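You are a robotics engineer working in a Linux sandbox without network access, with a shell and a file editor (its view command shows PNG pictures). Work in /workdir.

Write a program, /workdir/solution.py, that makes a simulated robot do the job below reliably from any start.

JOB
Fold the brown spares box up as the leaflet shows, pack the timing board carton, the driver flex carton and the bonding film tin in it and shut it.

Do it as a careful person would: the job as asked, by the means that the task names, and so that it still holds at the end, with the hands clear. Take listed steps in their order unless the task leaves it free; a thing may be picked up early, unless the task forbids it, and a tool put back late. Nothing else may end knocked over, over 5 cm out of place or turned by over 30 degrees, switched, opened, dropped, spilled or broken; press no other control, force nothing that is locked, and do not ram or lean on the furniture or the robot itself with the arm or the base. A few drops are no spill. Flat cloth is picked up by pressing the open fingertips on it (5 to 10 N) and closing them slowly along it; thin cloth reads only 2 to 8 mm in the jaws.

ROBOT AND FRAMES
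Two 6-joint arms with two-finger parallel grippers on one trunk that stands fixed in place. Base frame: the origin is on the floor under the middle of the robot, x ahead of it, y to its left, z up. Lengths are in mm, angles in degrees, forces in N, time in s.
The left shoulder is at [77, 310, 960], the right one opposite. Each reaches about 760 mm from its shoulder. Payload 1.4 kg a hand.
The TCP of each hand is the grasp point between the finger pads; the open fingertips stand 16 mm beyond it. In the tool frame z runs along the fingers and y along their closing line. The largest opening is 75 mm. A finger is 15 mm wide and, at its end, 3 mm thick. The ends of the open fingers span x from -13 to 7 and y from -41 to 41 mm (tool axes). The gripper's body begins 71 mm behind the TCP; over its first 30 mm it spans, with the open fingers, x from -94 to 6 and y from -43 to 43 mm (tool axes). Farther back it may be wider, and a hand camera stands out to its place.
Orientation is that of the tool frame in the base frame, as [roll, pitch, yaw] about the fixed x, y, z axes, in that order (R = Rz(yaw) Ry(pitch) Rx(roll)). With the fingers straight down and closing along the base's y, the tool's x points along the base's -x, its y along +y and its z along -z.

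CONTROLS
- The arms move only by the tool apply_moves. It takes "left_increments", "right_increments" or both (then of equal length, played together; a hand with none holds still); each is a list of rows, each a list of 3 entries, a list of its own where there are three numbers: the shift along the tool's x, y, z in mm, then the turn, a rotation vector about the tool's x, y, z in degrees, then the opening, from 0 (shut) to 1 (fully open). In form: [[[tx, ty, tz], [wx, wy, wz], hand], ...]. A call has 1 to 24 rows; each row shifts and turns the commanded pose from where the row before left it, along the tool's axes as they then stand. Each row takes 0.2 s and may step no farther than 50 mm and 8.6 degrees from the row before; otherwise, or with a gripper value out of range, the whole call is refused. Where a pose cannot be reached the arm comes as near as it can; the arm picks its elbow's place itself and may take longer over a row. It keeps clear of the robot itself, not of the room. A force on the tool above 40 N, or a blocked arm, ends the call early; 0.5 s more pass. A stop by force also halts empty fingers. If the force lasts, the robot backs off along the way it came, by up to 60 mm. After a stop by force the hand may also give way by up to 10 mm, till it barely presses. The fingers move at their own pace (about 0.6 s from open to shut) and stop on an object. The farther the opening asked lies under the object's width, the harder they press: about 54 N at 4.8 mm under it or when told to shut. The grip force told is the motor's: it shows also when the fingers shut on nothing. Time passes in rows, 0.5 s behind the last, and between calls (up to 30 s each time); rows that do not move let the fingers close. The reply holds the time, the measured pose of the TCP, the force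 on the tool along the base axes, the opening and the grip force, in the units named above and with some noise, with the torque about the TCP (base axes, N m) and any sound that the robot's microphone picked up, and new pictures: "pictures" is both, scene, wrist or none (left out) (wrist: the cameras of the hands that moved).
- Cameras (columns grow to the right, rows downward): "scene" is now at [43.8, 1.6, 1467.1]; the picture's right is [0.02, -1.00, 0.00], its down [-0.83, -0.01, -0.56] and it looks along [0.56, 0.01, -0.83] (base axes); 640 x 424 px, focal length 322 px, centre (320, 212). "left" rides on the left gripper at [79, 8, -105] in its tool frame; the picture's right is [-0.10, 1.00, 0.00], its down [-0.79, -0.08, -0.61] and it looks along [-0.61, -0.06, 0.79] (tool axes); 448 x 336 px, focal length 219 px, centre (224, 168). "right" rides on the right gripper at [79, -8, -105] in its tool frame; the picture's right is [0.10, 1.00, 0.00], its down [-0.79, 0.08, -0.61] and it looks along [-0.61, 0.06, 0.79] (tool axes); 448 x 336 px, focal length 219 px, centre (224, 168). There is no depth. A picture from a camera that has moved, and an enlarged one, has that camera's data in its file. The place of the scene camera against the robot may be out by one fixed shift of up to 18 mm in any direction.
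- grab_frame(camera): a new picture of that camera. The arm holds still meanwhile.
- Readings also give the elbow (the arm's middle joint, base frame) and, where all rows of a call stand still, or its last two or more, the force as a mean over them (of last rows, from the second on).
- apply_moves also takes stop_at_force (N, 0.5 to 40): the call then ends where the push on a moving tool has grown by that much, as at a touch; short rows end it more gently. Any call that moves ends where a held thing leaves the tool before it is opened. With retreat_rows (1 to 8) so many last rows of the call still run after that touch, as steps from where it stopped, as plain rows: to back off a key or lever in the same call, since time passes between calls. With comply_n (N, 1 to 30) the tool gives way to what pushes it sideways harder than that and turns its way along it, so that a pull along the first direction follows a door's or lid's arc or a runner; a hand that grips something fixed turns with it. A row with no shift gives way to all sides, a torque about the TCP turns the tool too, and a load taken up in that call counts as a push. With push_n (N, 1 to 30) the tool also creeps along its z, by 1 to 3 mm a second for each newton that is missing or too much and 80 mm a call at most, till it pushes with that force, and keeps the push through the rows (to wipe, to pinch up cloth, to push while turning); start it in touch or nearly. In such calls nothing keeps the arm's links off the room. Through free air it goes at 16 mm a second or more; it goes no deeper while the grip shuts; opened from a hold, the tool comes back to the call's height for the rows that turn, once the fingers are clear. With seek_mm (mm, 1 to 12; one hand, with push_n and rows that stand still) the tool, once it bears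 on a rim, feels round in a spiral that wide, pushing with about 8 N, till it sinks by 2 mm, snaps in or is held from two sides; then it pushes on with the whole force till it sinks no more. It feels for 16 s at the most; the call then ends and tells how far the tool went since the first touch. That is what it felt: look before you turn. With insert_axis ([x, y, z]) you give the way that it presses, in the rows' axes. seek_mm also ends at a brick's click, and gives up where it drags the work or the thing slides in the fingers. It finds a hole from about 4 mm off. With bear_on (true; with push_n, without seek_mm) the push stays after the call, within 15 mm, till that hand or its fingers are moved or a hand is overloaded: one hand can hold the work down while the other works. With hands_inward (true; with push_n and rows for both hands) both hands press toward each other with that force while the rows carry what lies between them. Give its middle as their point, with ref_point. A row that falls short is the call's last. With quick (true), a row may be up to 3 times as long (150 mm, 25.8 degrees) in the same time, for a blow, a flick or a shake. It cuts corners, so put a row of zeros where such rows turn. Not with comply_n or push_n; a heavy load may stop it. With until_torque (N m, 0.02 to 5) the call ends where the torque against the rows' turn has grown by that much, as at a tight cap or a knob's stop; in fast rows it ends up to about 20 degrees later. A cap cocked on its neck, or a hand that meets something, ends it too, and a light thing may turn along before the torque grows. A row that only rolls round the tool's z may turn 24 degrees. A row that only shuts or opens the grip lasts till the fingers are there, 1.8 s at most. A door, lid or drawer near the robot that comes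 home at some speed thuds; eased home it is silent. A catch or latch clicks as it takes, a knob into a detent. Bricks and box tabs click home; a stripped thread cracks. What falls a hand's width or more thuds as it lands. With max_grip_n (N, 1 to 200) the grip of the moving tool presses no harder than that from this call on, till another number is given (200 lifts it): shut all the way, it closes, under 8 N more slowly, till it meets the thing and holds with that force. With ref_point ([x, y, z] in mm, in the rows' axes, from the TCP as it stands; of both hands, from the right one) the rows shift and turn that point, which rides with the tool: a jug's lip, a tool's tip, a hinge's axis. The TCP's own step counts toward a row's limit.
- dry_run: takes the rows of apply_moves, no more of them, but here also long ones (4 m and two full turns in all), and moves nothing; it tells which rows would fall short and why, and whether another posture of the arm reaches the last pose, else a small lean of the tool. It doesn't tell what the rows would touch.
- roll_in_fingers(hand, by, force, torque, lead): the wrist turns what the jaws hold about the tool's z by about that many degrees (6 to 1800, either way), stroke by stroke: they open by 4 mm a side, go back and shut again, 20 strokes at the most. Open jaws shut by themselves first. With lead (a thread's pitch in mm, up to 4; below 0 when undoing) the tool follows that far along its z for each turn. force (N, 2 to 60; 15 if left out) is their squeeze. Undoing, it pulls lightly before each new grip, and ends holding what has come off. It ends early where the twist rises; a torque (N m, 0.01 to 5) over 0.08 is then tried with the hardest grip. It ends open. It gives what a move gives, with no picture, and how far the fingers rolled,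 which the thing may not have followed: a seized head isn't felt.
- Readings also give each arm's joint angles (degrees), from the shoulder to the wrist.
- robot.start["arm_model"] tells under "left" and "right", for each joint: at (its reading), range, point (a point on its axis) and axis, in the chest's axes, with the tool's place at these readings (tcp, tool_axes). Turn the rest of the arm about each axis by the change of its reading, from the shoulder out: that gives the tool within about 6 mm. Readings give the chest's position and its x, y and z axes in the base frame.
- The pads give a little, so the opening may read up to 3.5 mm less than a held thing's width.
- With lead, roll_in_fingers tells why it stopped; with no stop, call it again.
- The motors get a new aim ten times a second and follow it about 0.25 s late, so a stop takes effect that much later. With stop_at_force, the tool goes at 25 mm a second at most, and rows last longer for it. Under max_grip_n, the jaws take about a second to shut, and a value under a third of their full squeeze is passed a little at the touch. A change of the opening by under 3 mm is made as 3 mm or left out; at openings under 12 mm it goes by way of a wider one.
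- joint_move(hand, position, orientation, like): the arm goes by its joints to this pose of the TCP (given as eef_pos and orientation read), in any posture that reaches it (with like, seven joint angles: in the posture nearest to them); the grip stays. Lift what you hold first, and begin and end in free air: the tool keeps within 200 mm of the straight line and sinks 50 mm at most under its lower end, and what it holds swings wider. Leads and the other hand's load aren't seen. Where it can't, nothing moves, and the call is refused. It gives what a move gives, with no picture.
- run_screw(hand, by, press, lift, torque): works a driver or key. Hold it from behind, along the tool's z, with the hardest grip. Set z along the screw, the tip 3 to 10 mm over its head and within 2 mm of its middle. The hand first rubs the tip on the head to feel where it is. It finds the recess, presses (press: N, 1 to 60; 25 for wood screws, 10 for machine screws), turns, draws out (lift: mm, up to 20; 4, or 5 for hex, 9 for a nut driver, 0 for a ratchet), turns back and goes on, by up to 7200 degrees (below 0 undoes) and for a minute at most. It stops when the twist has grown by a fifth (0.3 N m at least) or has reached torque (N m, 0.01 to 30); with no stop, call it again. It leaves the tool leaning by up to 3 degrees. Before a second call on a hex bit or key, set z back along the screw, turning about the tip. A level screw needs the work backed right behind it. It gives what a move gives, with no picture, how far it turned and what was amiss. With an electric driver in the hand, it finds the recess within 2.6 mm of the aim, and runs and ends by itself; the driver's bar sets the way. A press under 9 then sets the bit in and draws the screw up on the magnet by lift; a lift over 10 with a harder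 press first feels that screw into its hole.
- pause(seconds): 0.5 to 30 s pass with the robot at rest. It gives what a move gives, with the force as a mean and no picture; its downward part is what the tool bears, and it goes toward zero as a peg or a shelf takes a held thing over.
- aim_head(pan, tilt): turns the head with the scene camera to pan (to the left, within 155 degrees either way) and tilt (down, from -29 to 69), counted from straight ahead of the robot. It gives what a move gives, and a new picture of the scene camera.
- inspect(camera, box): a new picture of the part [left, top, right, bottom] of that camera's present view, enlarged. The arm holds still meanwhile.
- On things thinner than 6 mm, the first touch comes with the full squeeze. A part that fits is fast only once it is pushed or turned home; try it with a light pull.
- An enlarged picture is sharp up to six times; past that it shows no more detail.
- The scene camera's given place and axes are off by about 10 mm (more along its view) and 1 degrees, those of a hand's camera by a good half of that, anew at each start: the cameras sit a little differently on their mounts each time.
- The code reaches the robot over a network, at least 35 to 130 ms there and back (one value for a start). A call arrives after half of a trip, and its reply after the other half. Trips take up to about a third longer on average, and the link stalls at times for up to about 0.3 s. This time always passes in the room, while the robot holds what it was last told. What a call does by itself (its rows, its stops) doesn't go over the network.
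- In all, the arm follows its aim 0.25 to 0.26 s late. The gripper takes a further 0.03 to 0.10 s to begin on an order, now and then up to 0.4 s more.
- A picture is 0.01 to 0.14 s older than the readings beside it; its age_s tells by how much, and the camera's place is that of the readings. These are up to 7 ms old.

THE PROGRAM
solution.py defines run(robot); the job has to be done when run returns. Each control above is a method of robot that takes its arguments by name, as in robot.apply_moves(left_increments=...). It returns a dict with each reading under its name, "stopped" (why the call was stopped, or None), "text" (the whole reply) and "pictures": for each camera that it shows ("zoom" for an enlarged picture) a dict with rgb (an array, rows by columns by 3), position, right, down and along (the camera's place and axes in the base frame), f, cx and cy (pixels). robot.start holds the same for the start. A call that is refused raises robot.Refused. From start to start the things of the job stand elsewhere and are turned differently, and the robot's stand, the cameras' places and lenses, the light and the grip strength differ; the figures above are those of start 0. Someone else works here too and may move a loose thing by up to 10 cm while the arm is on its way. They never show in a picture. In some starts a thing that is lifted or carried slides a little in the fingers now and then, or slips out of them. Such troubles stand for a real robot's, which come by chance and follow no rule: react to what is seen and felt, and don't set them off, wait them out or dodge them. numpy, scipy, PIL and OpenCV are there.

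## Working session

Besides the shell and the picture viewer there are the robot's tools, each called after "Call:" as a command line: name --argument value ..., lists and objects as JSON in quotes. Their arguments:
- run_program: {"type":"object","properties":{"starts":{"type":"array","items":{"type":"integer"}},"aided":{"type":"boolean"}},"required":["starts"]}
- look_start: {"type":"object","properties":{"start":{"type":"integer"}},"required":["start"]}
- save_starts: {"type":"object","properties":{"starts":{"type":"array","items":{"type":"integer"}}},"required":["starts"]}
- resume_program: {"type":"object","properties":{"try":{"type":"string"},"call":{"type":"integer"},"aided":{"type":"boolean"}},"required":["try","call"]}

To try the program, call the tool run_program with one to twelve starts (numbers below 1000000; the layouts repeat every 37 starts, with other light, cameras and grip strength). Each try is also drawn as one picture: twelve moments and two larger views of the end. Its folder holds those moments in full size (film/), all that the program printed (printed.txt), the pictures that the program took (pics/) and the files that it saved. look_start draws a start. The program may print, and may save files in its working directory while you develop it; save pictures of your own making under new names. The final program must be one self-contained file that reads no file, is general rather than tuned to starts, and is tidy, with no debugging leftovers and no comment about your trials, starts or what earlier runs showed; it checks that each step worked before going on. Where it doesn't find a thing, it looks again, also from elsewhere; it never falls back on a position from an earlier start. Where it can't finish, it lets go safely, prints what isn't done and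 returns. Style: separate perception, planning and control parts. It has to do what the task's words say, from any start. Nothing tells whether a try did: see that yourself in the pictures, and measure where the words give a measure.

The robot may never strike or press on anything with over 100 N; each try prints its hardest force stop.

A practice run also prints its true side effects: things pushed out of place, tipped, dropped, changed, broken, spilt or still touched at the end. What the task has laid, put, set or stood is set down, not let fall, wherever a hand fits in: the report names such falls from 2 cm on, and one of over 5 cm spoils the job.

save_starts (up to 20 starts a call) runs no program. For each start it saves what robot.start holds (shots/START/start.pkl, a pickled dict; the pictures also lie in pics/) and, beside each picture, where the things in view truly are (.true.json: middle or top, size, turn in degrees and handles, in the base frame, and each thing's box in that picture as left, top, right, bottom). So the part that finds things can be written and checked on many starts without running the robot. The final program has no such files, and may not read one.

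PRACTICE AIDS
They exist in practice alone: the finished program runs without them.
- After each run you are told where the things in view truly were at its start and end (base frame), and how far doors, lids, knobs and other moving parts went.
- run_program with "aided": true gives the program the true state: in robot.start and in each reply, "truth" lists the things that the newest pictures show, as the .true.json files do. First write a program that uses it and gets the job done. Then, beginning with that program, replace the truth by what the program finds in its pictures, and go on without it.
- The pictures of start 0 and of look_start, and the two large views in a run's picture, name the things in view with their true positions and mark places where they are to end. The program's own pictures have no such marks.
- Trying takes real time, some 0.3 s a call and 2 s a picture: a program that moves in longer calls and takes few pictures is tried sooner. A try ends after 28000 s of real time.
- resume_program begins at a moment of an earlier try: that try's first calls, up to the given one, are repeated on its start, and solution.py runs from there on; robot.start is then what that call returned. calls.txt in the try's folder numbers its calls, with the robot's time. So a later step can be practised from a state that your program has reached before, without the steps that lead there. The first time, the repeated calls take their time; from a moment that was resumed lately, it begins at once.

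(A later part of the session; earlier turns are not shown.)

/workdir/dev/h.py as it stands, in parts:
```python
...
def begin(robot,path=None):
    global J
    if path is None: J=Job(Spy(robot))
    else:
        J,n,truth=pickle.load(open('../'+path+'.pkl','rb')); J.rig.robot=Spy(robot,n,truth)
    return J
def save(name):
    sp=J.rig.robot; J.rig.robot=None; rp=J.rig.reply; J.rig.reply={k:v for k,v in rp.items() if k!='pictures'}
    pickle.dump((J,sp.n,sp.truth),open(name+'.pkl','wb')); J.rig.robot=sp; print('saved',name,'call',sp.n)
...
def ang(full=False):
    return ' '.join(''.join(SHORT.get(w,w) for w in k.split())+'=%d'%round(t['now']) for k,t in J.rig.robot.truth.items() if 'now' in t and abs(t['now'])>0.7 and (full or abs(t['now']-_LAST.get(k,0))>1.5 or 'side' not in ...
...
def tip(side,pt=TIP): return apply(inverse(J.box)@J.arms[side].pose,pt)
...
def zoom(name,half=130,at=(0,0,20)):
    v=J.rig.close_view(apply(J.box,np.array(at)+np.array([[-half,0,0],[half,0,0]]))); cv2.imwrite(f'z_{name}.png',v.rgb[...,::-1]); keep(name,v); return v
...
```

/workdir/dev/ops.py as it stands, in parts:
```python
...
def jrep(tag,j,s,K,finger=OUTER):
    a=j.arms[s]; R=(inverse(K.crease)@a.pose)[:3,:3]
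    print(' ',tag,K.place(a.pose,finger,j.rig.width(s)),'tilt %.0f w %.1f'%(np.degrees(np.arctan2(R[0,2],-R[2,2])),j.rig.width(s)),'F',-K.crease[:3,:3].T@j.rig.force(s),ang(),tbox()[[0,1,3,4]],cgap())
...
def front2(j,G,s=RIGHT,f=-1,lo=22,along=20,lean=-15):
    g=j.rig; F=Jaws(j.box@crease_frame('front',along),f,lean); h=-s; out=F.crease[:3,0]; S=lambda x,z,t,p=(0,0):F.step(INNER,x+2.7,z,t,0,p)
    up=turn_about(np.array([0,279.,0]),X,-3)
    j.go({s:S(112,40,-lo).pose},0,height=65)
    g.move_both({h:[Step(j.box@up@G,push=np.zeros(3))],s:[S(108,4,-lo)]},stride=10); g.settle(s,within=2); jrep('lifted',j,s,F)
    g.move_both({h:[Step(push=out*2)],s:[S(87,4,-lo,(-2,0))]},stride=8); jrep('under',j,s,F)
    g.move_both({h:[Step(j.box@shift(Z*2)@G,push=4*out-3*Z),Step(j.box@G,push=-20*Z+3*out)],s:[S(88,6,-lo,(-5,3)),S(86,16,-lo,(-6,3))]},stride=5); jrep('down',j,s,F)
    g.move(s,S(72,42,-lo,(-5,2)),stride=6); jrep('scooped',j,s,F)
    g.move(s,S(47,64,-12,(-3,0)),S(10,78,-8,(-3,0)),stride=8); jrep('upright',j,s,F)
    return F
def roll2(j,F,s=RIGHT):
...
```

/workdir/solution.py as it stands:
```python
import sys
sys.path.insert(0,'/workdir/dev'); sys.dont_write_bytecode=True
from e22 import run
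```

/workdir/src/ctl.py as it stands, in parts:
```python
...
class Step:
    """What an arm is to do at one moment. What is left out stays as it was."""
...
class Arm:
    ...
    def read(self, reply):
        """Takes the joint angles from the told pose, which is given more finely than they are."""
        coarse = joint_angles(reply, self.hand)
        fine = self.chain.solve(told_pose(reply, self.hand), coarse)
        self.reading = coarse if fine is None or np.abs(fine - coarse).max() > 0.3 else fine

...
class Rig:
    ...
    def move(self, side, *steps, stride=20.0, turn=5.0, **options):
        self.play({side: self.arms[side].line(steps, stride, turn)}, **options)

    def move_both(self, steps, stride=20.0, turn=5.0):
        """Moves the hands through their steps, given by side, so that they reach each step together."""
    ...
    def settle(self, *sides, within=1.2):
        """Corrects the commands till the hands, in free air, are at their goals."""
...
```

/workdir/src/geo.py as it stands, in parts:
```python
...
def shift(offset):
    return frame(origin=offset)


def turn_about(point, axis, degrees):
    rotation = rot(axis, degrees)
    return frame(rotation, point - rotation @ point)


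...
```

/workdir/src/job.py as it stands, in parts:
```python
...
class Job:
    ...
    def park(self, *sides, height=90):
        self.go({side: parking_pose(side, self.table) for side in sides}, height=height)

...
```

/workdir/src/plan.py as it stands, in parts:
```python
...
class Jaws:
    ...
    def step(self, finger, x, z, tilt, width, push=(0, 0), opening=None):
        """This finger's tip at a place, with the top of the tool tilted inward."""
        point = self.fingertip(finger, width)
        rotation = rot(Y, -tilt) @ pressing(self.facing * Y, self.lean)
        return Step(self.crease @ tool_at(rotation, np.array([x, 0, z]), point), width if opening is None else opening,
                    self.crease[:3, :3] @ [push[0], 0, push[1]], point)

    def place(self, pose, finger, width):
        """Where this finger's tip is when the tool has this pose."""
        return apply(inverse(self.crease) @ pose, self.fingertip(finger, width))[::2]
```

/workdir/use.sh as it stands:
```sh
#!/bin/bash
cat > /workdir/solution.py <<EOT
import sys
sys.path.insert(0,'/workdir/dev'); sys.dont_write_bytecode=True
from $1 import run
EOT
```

Call:
resume_program --try "048_start12" --call 134 --aided true

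```text
start 12: the program ran to its end; ended at 402 s after 83 calls; force stops 0; side effects: spares left side is still touched; picture: runs/051_start12/film.png
truly, at the start (base frame, mm): brown spares box middle [407.0, 56.0, 741.0], turned -94.0 degrees; timing board carton middle [461.0, 271.0, 749.0], turned -92.0 degrees; brown spares box inside top [408.0, 56.0, 743.0], turned -94.0 degrees; driver flex carton middle [341.0, -255.0, 749.0], turned -70.0 degrees; bonding film tin middle [511.0, -257.0, 749.0], turned -98.0 degrees; brown spares box front wall middle [315.0, 63.0, 741.0], turned to -0.0 degrees (shut 90.0, open 0.0); brown spares box wall top middle [289.0, 65.0, 741.0], turned to -0.0 degrees (shut 90.0, open 0.0); brown spares box inner wall middle [264.0, 66.0, 741.0], turned to 0.0 degrees (shut 90.0, open 0.0); brown spares box left front ear middle [321.0, 172.0, 741.0], turned to -0.0 degrees (shut 90.0, open 0.0); brown spares box left side middle [415.0, 165.0, 741.0], turned to 0.0 degrees (shut 90.0, open 0.0); brown spares box right front ear middle [304.0, -46.0, 741.0], turned to -0.0 degrees (shut 90.0, open 0.0); brown spares box right side middle [398.0, -53.0, 741.0], turned to 0.0 degrees (shut 90.0, open 0.0); brown spares box back wall middle [498.0, 49.0, 741.0], turned to -0.0 degrees (shut 90.0, open 0.0); brown spares box left back ear middle [506.0, 158.0, 741.0], turned to 0.0 degrees (shut 90.0, open 0.0); brown spares box right back ear middle [489.0, -60.0, 741.0], turned to 0.0 degrees (shut 90.0, open 0.0); brown spares box lid middle [584.0, 43.0, 741.0], turned to 0.0 degrees (shut 90.0, open 0.0)
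truly, at the end (base frame, mm): brown spares box middle [433.0, -21.0, 741.0], turned -54.0 degrees; timing board carton middle [461.0, 271.0, 749.0], turned -92.0 degrees; brown spares box inside top [435.0, -20.0, 743.0], turned -54.0 degrees; driver flex carton middle [341.0, -255.0, 749.0], turned -70.0 degrees; bonding film tin middle [511.0, -257.0, 749.0], turned -98.0 degrees; brown spares box left side middle [383.0, 50.0, 764.0], turned to 89.9 degrees (shut 90.0, open 0.0); brown spares box left back ear middle [456.0, 72.0, 764.0], turned to 73.5 degrees (shut 90.0, open 0.0); brown spares box left front ear middle [343.0, -14.0, 764.0], turned to 83.2 degrees (shut 90.0, open 0.0); brown spares box back wall middle [508.0, 33.0, 741.0], turned to 0.2 degrees (shut 90.0, open 0.0); brown spares box front wall middle [359.0, -74.0, 742.0], turned to 0.0 degrees (shut 90.0, open 0.0); brown spares box wall top middle [338.0, -89.0, 742.0], turned to 0.1 degrees (shut 90.0, open 0.0); brown spares box right back ear middle [531.0, -31.0, 767.0], turned to 73.5 degrees (shut 90.0, open 0.0); brown spares box right front ear middle [413.0, -111.0, 767.0], turned to 83.1 degrees (shut 90.0, open 0.0); brown spares box left lid wing middle [523.0, 165.0, 742.0], turned to 0.7 degrees (shut 90.0, open 0.0); brown spares box inner wall middle [317.0, -104.0, 742.0], turned to 0.3 degrees (shut 90.0, open 0.0); brown spares box right side middle [485.0, -93.0, 764.0], turned to 83.0 degrees (shut 90.0, open 0.0)
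truly, parts that move: brown spares box front wall turns from 90 (shut) to 0 (open) degrees: -0 at the start, -1.1 to 7.1 on the way, 0 at the end; brown spares box wall top turns from 90 (shut) to 0 (open) degrees: -0 at the start, -0.1 to 5.7 on the way, 0.1 at the end; brown spares box inner wall turns from 90 (shut) to 0 (open) degrees: 0 at the start, 0 to 5 on the way, 0.3 at the end; brown spares box left front ear turns from 90 (shut) to 0 (open) degrees: -0 at the start, -13 to 161 on the way, 83.2 at the end; brown spares box left side turns from 90 (shut) to 0 (open) degrees: 0 at the start, 0 to 92.4 on the way, 89.9 at the end; brown spares box right front ear turns from 90 (shut) to 0 (open) degrees: -0 at the start, -11.8 to 159.9 on the way, 83.1 at the end; brown spares box right side turns from 90 (shut) to 0 (open) degrees: 0 at the start, 0 to 93.1 on the way, 83 at the end; brown spares box back wall turns from 90 (shut) to 0 (open) degrees: -0 at the start, -4.1 to 1.4 on the way, 0.2 at the end
2.1  -1.3] -90.2 Lside=88 [378.  -4. -89.   0.]
back ear 1 -10 145
  pinched 2.4 Rside=93 Rbear=-10
  top 2.4 Rbear=145 [378.  -4. 742. -89.   0.]
  off Rside=85 Rbear=74 [378.  -4. 742. -89.   0.]
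front ear 1 25 160
  pinched 2.4 Rfear=26 Rside=92
  top 2.4 f=1 Rfear=160 b=-4 lid=3 [377.  -6. 743. -89.   1.]
  off f=1 Rfear=83 Rside=88 b=-1 Llidwing=1 [377.  -6. 742. -89.   0.]
back ear -1 -10 145
  pinched 2.4 f=1 Lside=92 Lbear=-11 Llidwing=1
  top 2.4 f=1 Lbear=145 Llidwing=1 [376.  -7. 742. -89.   0.]
  off f=1 Lside=85 Lbear=74 Llidwing=1 [376.  -7. 742. -89.   0.]
front ear -1 25 160
  pinched 2.4 Lfear=26 Lside=92 Llidwing=1
  top 2.4 Lfear=161 b=-3 lid=2 Llidwing=1 [376.  -4. 743. -90.   1.]
  off Lfear=83 Lside=89 Llidwing=1 [375.  -4. 742. -90.   0.]
look 0.65 [390.  -1.] -90.7 Llidwing=1 [376.  -4. -90.   0.]
saved ears call 188
  wall w 2.4 Llidwing=1
saved B call 196
  lifted [110.4   4.9] tilt -22 w 0.0 F [-0.4 -0.9  0.9] Llidwing=1 [437. -16. -54.   1.] (158, (5, 5))
  under [87.6  4.7] tilt -22 w 0.0 F [-1.7 -0.3 -0.8] f=-1 Lside=90 b=1 Llidwing=1 [436. -17. -53.   1.] (122, (5, 5))
  down [83.9 20.5] tilt -23 w 0.0 F [-6.7 -1.4  0.8] f=7 top=6 inner=5 Llidwing=1 [437. -16. -52.   0.] (112, (5, 4))
  scooped [32.5 64.6] tilt -32 w 0.0 F [ 0.5 -1.   0.6] Llidwing=1 [437. -16. -52.   0.] (113, (5, 4))
  upright [-8.1 82.9] tilt -13 w 0.0 F [-1.7  0.1 -0.1] Llidwing=1 [437. -16. -52.   0.] (72, (1, 4))
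saved front call 203
  r up [-49.8  95.8] tilt -15 w 0.0 F [-2.6 -0.1 -1. ] Llidwing=1 [437. -16. -52.   0.] (43, (1, 4))
  r 45 [-63.1  75.7] tilt -9 w 0.0 F [-1.6  0.5  0.1] Llidwing=1 [437. -16. -52.   0.] (25, (1, 5))
  r 80 [-43.9  38.5] tilt -2 w 0.0 F [-1.8  0.  -0.8] Llidwing=1 [437. -16. -52.   0.] (25, (1, 5))
  r 90 [-28.2  19.8] tilt 2 w 0.0 F [-0.1  0.1 -1. ] Llidwing=1 [437. -16. -52.   0.] (31, (1, 5))
  r open [-23.7  14.3] tilt 11 w 50.4 F [-0.5 -0.6 -0.1] Rfear=62 Llidwing=1 [437. -16. -52.   0.] (38, (1, 5))
  r down [-4.8  6.8] tilt 6 w 44.4 F [ 1.7 -0.1 -1.7] Rfear=58 Rside=86 Llidwing=1 [437. -16. -52.   0.] (69, (1, 5))
  r down2 [-3.9  6.9] tilt 5 w 34.2 F [ 0.9 -0.5 -3. ] Rfear=49 Llidwing=1 [437. -16. -52.   0.] (69, (1, 5))
  r shut [-7.4 12.8] tilt 0 w 14.4 F [ 2.1 -0.5  0.1] Rfear=70 Rside=84 Llidwing=1 [437. -16. -52.   0.] (60, (1, 5))
  r shut2 [-6.2 14.8] tilt -1 w 1.5 F [3.4 1.5 0.3] Rfear=88 Llidwing=1 [433. -21. -54.   0.] (60, (1, 5))
Lfear=83 Lside=90 Rfear=83 Rside=83 Lbear=74 Rbear=74
saved tray call 217
```

```bash
cd /workdir; python3 - <<'E'
s=open('dev/ops.py').read()
a=s.index("    up=turn_about(np.array([0,279.,0]),X,-3)\n"); b=s.index("    g.move(s,S(72,42,-lo,(-5,2))")
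s=s[:a]+'''    up=turn_about(np.array([0,279.,0]),X,-4.5)@turn_about(np.array([-86.5,0,0]),Y,-6)
    j.go({s:S(112,40,-lo).pose},0,height=65)
    g.move_both({h:[Step(j.box@up@G,push=np.zeros(3))],s:[S(108,2,-lo)]},stride=10); g.settle(s,within=2); jrep('lifted',j,s,F); zoom('lifted',at=(0,-80,0))
    g.move_both({h:[Step(push=out*1),Step(push=out*5)],s:[S(84,2,-lo,(-1,0)),S(83,2,-lo,(-6,0))]},stride=8); jrep('under',j,s,F); print(tip(h))
    g.move_both({h:[Step(j.box@shift(Z*2)@G,push=5*out-4*Z),Step(j.box@G,push=-20*Z+4*out)],s:[S(83,5,-lo,(-6,3)),S(82,10,-lo,(-6,4))]},stride=5); jrep('down',j,s,F); print(tip(h))
'''+s[b:]
s=s.replace("g.move(s,S(72,42,-lo,(-5,2)),stride=6)","g.move(s,S(68,36,-lo,(-5,2)),stride=6)")
open('dev/ops.py','w').write(s)
E
cat > dev/e24.py <<'E'
from ops import *
def run(robot):
    j=begin(robot,'051_start12/B'); g=j.rig; G=j.G
    F=front2(j,G); j.F=F; save('front')
    if F.place(j.arms[RIGHT].pose,0,0)[1]>81 : return
    roll2(j,F); s=RIGHT
    g.move(s,F.step(0,-3,14,0,40),F.step(0,-3,14,0,40),F.step(0,-3,70,0,40)); j.park(RIGHT); zoom('tray'); print(ang(True)); save('tray')
E
./use.sh e24
```

```text
(no output)
```

Call:
resume_program --try "051_start12" --call 196 --aided true

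```text
start 12: the program ran to its end; ended at 404 s after 22 calls; force stops 0; side effects: spares left side is still touched; picture: runs/052_start12/film.png
truly, at the start (base frame, mm): brown spares box middle [407.0, 56.0, 741.0], turned -94.0 degrees; timing board carton middle [461.0, 271.0, 749.0], turned -92.0 degrees; brown spares box inside top [408.0, 56.0, 743.0], turned -94.0 degrees; driver flex carton middle [341.0, -255.0, 749.0], turned -70.0 degrees; bonding film tin middle [511.0, -257.0, 749.0], turned -98.0 degrees; brown spares box front wall middle [315.0, 63.0, 741.0], turned to -0.0 degrees (shut 90.0, open 0.0); brown spares box wall top middle [289.0, 65.0, 741.0], turned to -0.0 degrees (shut 90.0, open 0.0); brown spares box inner wall middle [264.0, 66.0, 741.0], turned to 0.0 degrees (shut 90.0, open 0.0); brown spares box left front ear middle [321.0, 172.0, 741.0], turned to -0.0 degrees (shut 90.0, open 0.0); brown spares box left side middle [415.0, 165.0, 741.0], turned to 0.0 degrees (shut 90.0, open 0.0); brown spares box right front ear middle [304.0, -46.0, 741.0], turned to -0.0 degrees (shut 90.0, open 0.0); brown spares box right side middle [398.0, -53.0, 741.0], turned to 0.0 degrees (shut 90.0, open 0.0); brown spares box back wall middle [498.0, 49.0, 741.0], turned to -0.0 degrees (shut 90.0, open 0.0); brown spares box left back ear middle [506.0, 158.0, 741.0], turned to 0.0 degrees (shut 90.0, open 0.0); brown spares box right back ear middle [489.0, -60.0, 741.0], turned to 0.0 degrees (shut 90.0, open 0.0); brown spares box lid middle [584.0, 43.0, 741.0], turned to 0.0 degrees (shut 90.0, open 0.0)
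truly, at the end (base frame, mm): brown spares box middle [431.0, -16.0, 741.0], turned -53.0 degrees; timing board carton middle [461.0, 271.0, 749.0], turned -92.0 degrees; brown spares box inside top [432.0, -15.0, 743.0], turned -53.0 degrees; driver flex carton middle [341.0, -255.0, 749.0], turned -70.0 degrees; bonding film tin middle [511.0, -257.0, 749.0], turned -98.0 degrees; brown spares box left side middle [379.0, 52.0, 764.0], turned to 91.3 degrees (shut 90.0, open 0.0); brown spares box left back ear middle [451.0, 77.0, 763.0], turned to 73.4 degrees (shut 90.0, open 0.0); brown spares box left front ear middle [343.0, -11.0, 763.0], turned to 88.1 degrees (shut 90.0, open 0.0); brown spares box back wall middle [504.0, 39.0, 742.0], turned to 0.2 degrees (shut 90.0, open 0.0); brown spares box front wall middle [363.0, -68.0, 757.0], turned to 44.3 degrees (shut 90.0, open 0.0); brown spares box inner wall middle [355.0, -73.0, 801.0], turned to 5.2 degrees (shut 90.0, open 0.0); brown spares box wall top middle [351.0, -77.0, 777.0], turned to 54.6 degrees (shut 90.0, open 0.0); brown spares box right back ear middle [527.0, -22.0, 765.0], turned to 73.5 degrees (shut 90.0, open 0.0); brown spares box right front ear middle [412.0, -105.0, 765.0], turned to 84.1 degrees (shut 90.0, open 0.0); brown spares box right side middle [484.0, -86.0, 764.0], turned to 87.5 degrees (shut 90.0, open 0.0); brown spares box left lid wing middle [515.0, 172.0, 742.0], turned to 0.7 degrees (shut 90.0, open 0.0)
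truly, parts that move: brown spares box front wall turns from 90 (shut) to 0 (open) degrees: -0 at the start, -0.3 to 90.6 on the way, 44.3 at the end; brown spares box wall top turns from 90 (shut) to 0 (open) degrees: -0 at the start, -0.1 to 94.2 on the way, 54.6 at the end; brown spares box inner wall turns from 90 (shut) to 0 (open) degrees: 0 at the start, 0 to 16.1 on the way, 5.2 at the end; brown spares box left front ear turns from 90 (shut) to 0 (open) degrees: -0 at the start, -13 to 161 on the way, 88.1 at the end; brown spares box left side turns from 90 (shut) to 0 (open) degrees: 0 at the start, 0 to 92.4 on the way, 91.3 at the end; brown spares box right front ear turns from 90 (shut) to 0 (open) degrees: -0 at the start, -11.8 to 159.9 on the way, 84.1 at the end; brown spares box right side turns from 90 (shut) to 0 (open) degrees: 0 at the start, 0 to 93.1 on the way, 87.5 at the end; brown spares box back wall turns from 90 (shut) to 0 (open) degrees: -0 at the start, -4.1 to 1.5 on the way, 0.2 at the end
  lifted [111.3   1.7] tilt -22 w 0.0 F [-0.6 -1.3 -1. ] Lfear=83 Lside=84 Rfear=83 Rside=88 b=1 Lbear=74 Rbear=74 Llidwing=1 [438. -15. -53.   3.] (164, (5, 5))
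  under [83.3  2.5] tilt -23 w 0.0 F [-7.   0.4 -0.2] b=2 Llidwing=1 [437. -11. -51.   3.] (108, (5, 5))
[-92.3  15.6  15.9]
  down [67.4 20.8] tilt -26 w 0.0 F [-7.1 -1.   0.6] f=11 top=11 inner=10 Lside=91 Llidwing=1 [439.  -6. -49.   0.] (109, (5, 4))
[-94.8  16.2   9.1]
  scooped [51.9 46.8] tilt -27 w 0.0 F [-4.1  0.1  1.8] f=26 top=14 inner=13 Llidwing=1 [440.  -6. -49.   0.] (109, (5, 4))
  upright [ 4.1 80.1] tilt -10 w 0.0 F [-3.6  1.2 -0.3] f=69 top=9 inner=8 Lfear=89 Rfear=87 Rside=85 Llidwing=1 [439.  -6. -49.   0.] (70, (1, 4))
saved front call 204
  r up [-31.8  88.5] tilt -11 w 0.0 F [-4.6  0.2 -0.4] f=91 top=11 inner=9 Rfear=90 Llidwing=1 [439.  -6. -49.   0.] (40, (1, 4))
  r 45 [-46.7  80. ] tilt -6 w 0.0 F [-4.7 -0.  -1.6] f=91 top=30 inner=13 Llidwing=1 [439.  -6. -49.   0.] (22, (1, 5))
  r 80 [-55.9  55.7] tilt -5 w 0.0 F [ 0.5  0.7 -3.9] f=88 top=71 inner=12 Rfear=92 Llidwing=1 [439.  -6. -49.   0.] (22, (1, 5))
  r 90 [-53.7  48. ] tilt -4 w 0.0 F [-0.8  0.1 -7.8] f=85 top=82 inner=16 Rfear=89 Rside=88 Llidwing=1 [439.  -7. -49.   0.] (29, (1, 5))
  r open [-77.3  47.6] tilt -1 w 49.8 F [ 4.8 -0.6 -7.9] f=77 top=93 inner=15 Rside=90 Llidwing=1 [431. -16. -53.   0.] (36, (1, 5))
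  r down [-64.7  53.9] tilt -8 w 42.9 F [  4.6   0.4 -12.4] f=70 top=94 inner=14 Llidwing=1 [431. -16. -53.   0.] (66, (1, 5))
  r down2 [-57.1  52.9] tilt -8 w 34.8 F [  3.   -1.8 -16. ] f=71 top=94 inner=14 Llidwing=1 [431. -16. -53.   0.] (67, (1, 5))
  r shut [-34.6  49.1] tilt -7 w 10.2 F [-0.6 -2.9 -7.5] f=73 top=94 inner=14 Rfear=96 Llidwing=1 [431. -16. -53.   0.] (57, (1, 5))
  r shut2 [-25.   47.7] tilt -6 w 0.0 F [ 0.5 -1.9 -6.8] f=74 top=94 inner=14 Rfear=100 Llidwing=1 [431. -16. -53.   0.] (57, (1, 5))
f=44 top=55 inner=5 Lfear=88 Lside=91 Rfear=84 Rside=88 Lbear=73 Rbear=74
saved tray call 218
```

```bash
cd /workdir; ls; ls dev src; wc -l src/*.py dev/ops.py dev/h.py dev/fake.py; cat src/geo.py src/blank.py
```

```text
dev
mont.py
old
pics
runs
shots
solution.py
src
start0
tmp
use.sh
dev:
e10.py
e11.py
e12.py
e13.py
e14.py
e15.py
e16.py
e17.py
e18.py
e19.py
e20.py
e21.py
e22.py
e23.py
e24.py
e9.py
fake.py
h.py
ops.py
t10.py
t11.py
t12.py
t13.py
t14.py
t15.py
t16.py
t17.py
t7.py
t8.py
t9.py

src:
blank.py
ctl.py
geo.py
job.py
plan.py
see.py
  105 src/blank.py
  335 src/ctl.py
   92 src/geo.py
   77 src/job.py
  176 src/plan.py
  121 src/see.py
  205 dev/ops.py
   69 dev/h.py
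   66 dev/fake.py
 1246 total
import cv2
import numpy as np
from scipy import ndimage
from scipy.optimize import least_squares
from scipy.spatial.transform import Rotation

# =============================================================================
# Geometry. Poses are 4 x 4 matrices; lengths in mm, angles in degrees.
# =============================================================================

X, Y, Z = np.eye(3)


class Trouble(Exception):
    """A step of the job cannot be finished."""


def sin(degrees):
    return np.sin(np.radians(degrees))


def cos(degrees):
    return np.cos(np.radians(degrees))


def length(vector):
    return float(np.linalg.norm(vector))


def wrap(degrees, period=360.0):
    """The same angle between minus and plus half a period."""
    return (degrees + period / 2) % period - period / 2


def rot(axis, degrees):
    x, y, z = np.asarray(axis) / length(axis)
    cross = np.array([[0, -z, y], [z, 0, -x], [-y, x, 0]])
    return np.eye(3) + sin(degrees) * cross + (1 - cos(degrees)) * cross @ cross


def rotvec(rotation):
    return Rotation.from_matrix(rotation).as_rotvec(degrees=True)


def frame(rotation=np.eye(3), origin=(0, 0, 0)):
    pose = np.eye(4)
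    pose[:3, :3], pose[:3, 3] = rotation, origin
    return pose


def shift(offset):
    return frame(origin=offset)


def turn_about(point, axis, degrees):
    rotation = rot(axis, degrees)
    return frame(rotation, point - rotation @ point)


def nudge(twist):
    """The pose for a shift followed by a rotation vector."""
    return frame(Rotation.from_rotvec(twist[3:], degrees=True).as_matrix(), twist[:3])


def twist_of(pose):
    return np.r_[pose[:3, 3], rotvec(pose[:3, :3])]


def inverse(pose):
    return frame(pose[:3, :3].T, -pose[:3, :3].T @ pose[:3, 3])


def apply(pose, points):
    return np.asarray(points, float) @ pose[:3, :3].T + pose[:3, 3]


def yaw_of(pose):
    return float(np.degrees(np.arctan2(pose[1, 0], pose[0, 0])))


def between(first, last, part):
    return first @ nudge(twist_of(inverse(first) @ last) * part)


def steps_between(first, last, stride, turn):
    """How many steps of at most this stride and turn lead from one pose to another."""
    twist = twist_of(inverse(first) @ last)
    return int(np.ceil(max(length(twist[:3]) / stride, length(twist[3:]) / turn, 1)))


def orthonormal(*columns):
    return Rotation.from_matrix(np.column_stack(columns)).as_matrix()
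from geo import *

# =============================================================================
# The box. Its frame lies on the table under the middle of its base: x to the
# right, y towards the lid, z up. A crease reads 0 when flat and 90 when folded.
# =============================================================================

CARD = 2.7
LEFT, RIGHT = -1, 1
BLANK_MIDDLE = np.array([0, 56.0, 0])


def mirrored(outline):
    return [(-x, y) for x, y in outline[::-1]]


def symmetric(half):
    return half + mirrored(half)


class Panel:
    """A flat part of the blank and the crease that joins it to its parent."""

    def __init__(self, parent, crease, axis, outline):
        self.parent = parent
        self.crease = np.array([*crease, CARD / 2])
        self.axis = np.array(axis, float)
        self.outline = np.array(outline, float)


def die_cut():
    """The panels by name, parents first, with their outlines counter-clockwise."""
    panels = {
        'base': Panel(None, (0, 0), X, symmetric([(86.5, -69), (86.5, 69)])),
        'front': Panel('base', (0, -69), -X, symmetric([(88, -114.2), (88, -74), (86.8, -69)])),
        'top': Panel('front', (0, -114.2), -X, symmetric([(83.5, -120.9), (83.9, -114.2)])),
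        'inner': Panel('top', (0, -120.9), -X, symmetric(
            [(29.9, -162.7), (31.8, -165.7), (63.3, -165.7), (65.1, -162.7), (81, -162.7), (83.5, -120.9)])),
        'back': Panel('base', (0, 69), X, symmetric([(86.5, 69), (86.5, 113.8)])),
        'lid': Panel('back', (0, 113.8), X, symmetric([(82.9, 113.8), (82.9, 241.8)])),
        'flap': Panel('lid', (0, 241.8), X, symmetric([(77.1, 241.8), (65.7, 278.8)])),
    }
    for side, place in ((RIGHT, list), (LEFT, mirrored)):
        panels['side', side] = Panel('base', (86.5 * side, 0), -side * Y, place(
            [(86.5, -65.8), (131.7, -65.8), (131.7, 65.8), (86.5, 65.8)]))
        panels['front ear', side] = Panel(('side', side), (0, -65.8), -X, place(
            [(89.9, -65.8), (89.9, -123.6), (119.8, -123.6), (129.7, -103.4), (129.7, -65.8)]))
        panels['back ear', side] = Panel(('side', side), (0, 65.8), X, place(
            [(89.9, 65.8), (129.7, 65.8), (129.7, 98.5), (120.1, 117.8), (89.9, 117.8)]))
        panels['wing', side] = Panel('lid', (82 * side, 0), -side * Y, place(
            [(82, 120.4), (89.3, 121.8), (97.9, 128.3), (107.8, 140.5), (119.3, 160.8), (119.3, 220.8), (82, 236)]))
    return panels


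PANELS = die_cut()
SLOTS = [np.array(place([(29.4, -64), (29.4, -59.8), (66.1, -59.8), (66.1, -64)])) for place in (list, mirrored)]


def panel_poses(folds):
    """For each panel, the pose that takes it from the flat blank to where these crease angles put it."""
    poses = {'base': np.eye(4)}
    for name, panel in PANELS.items():
        if panel.parent:
            poses[name] = poses[panel.parent] @ turn_about(panel.crease, panel.axis, folds.get(name, 0.0))
    return poses


def within(outline, point):
    return cv2.pointPolygonTest(np.float32(outline), (float(point[0]), float(point[1])), True) > -0.01


def on_card(point):
    return any(within(panel.outline, point) for panel in PANELS.values()) and not any(
        within(slot, point) for slot in SLOTS)


class Rim:
    """Points along edges of the box, in its frame, with the way that leads off the card at each."""

    def __init__(self, points, tangents, normals, narrow):
        self.points, self.tangents, self.normals = np.array(points), np.array(tangents), np.array(normals)
        self.narrow = np.array(narrow)      # more card follows close behind these


def flat_rim(names):
    """The cut edges of these panels as they lie flat."""
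    outlines = [PANELS[name].outline for name in names] + (SLOTS if 'base' in names else [])
    samples = []
    for outline in outlines:
        for first, last in zip(outline, np.roll(outline, -1, 0)):
            span = length(last - first)
            along = np.r_[last - first, 0] / span
            normal = np.cross(along, Z)
            count = int(span / 5) if span > 8 else 0
            for k in range(count):
                point = np.r_[first, CARD] + along * (2.5 + (span - 5) * (k + 0.5) / count)
                if not on_card(point + 1.2 * normal):
                    samples.append((point, along, normal, on_card(point + 6 * normal)))
    return Rim(*zip(*samples))


LID_PANELS = ['back', 'lid', 'flap', ('wing', LEFT), ('wing', RIGHT)]
BLANK_RIM = flat_rim(PANELS)
SPINE_RIM = flat_rim(['base', 'front', 'top', 'inner'] + LID_PANELS)
LID_RIM = flat_rim(LID_PANELS)
```

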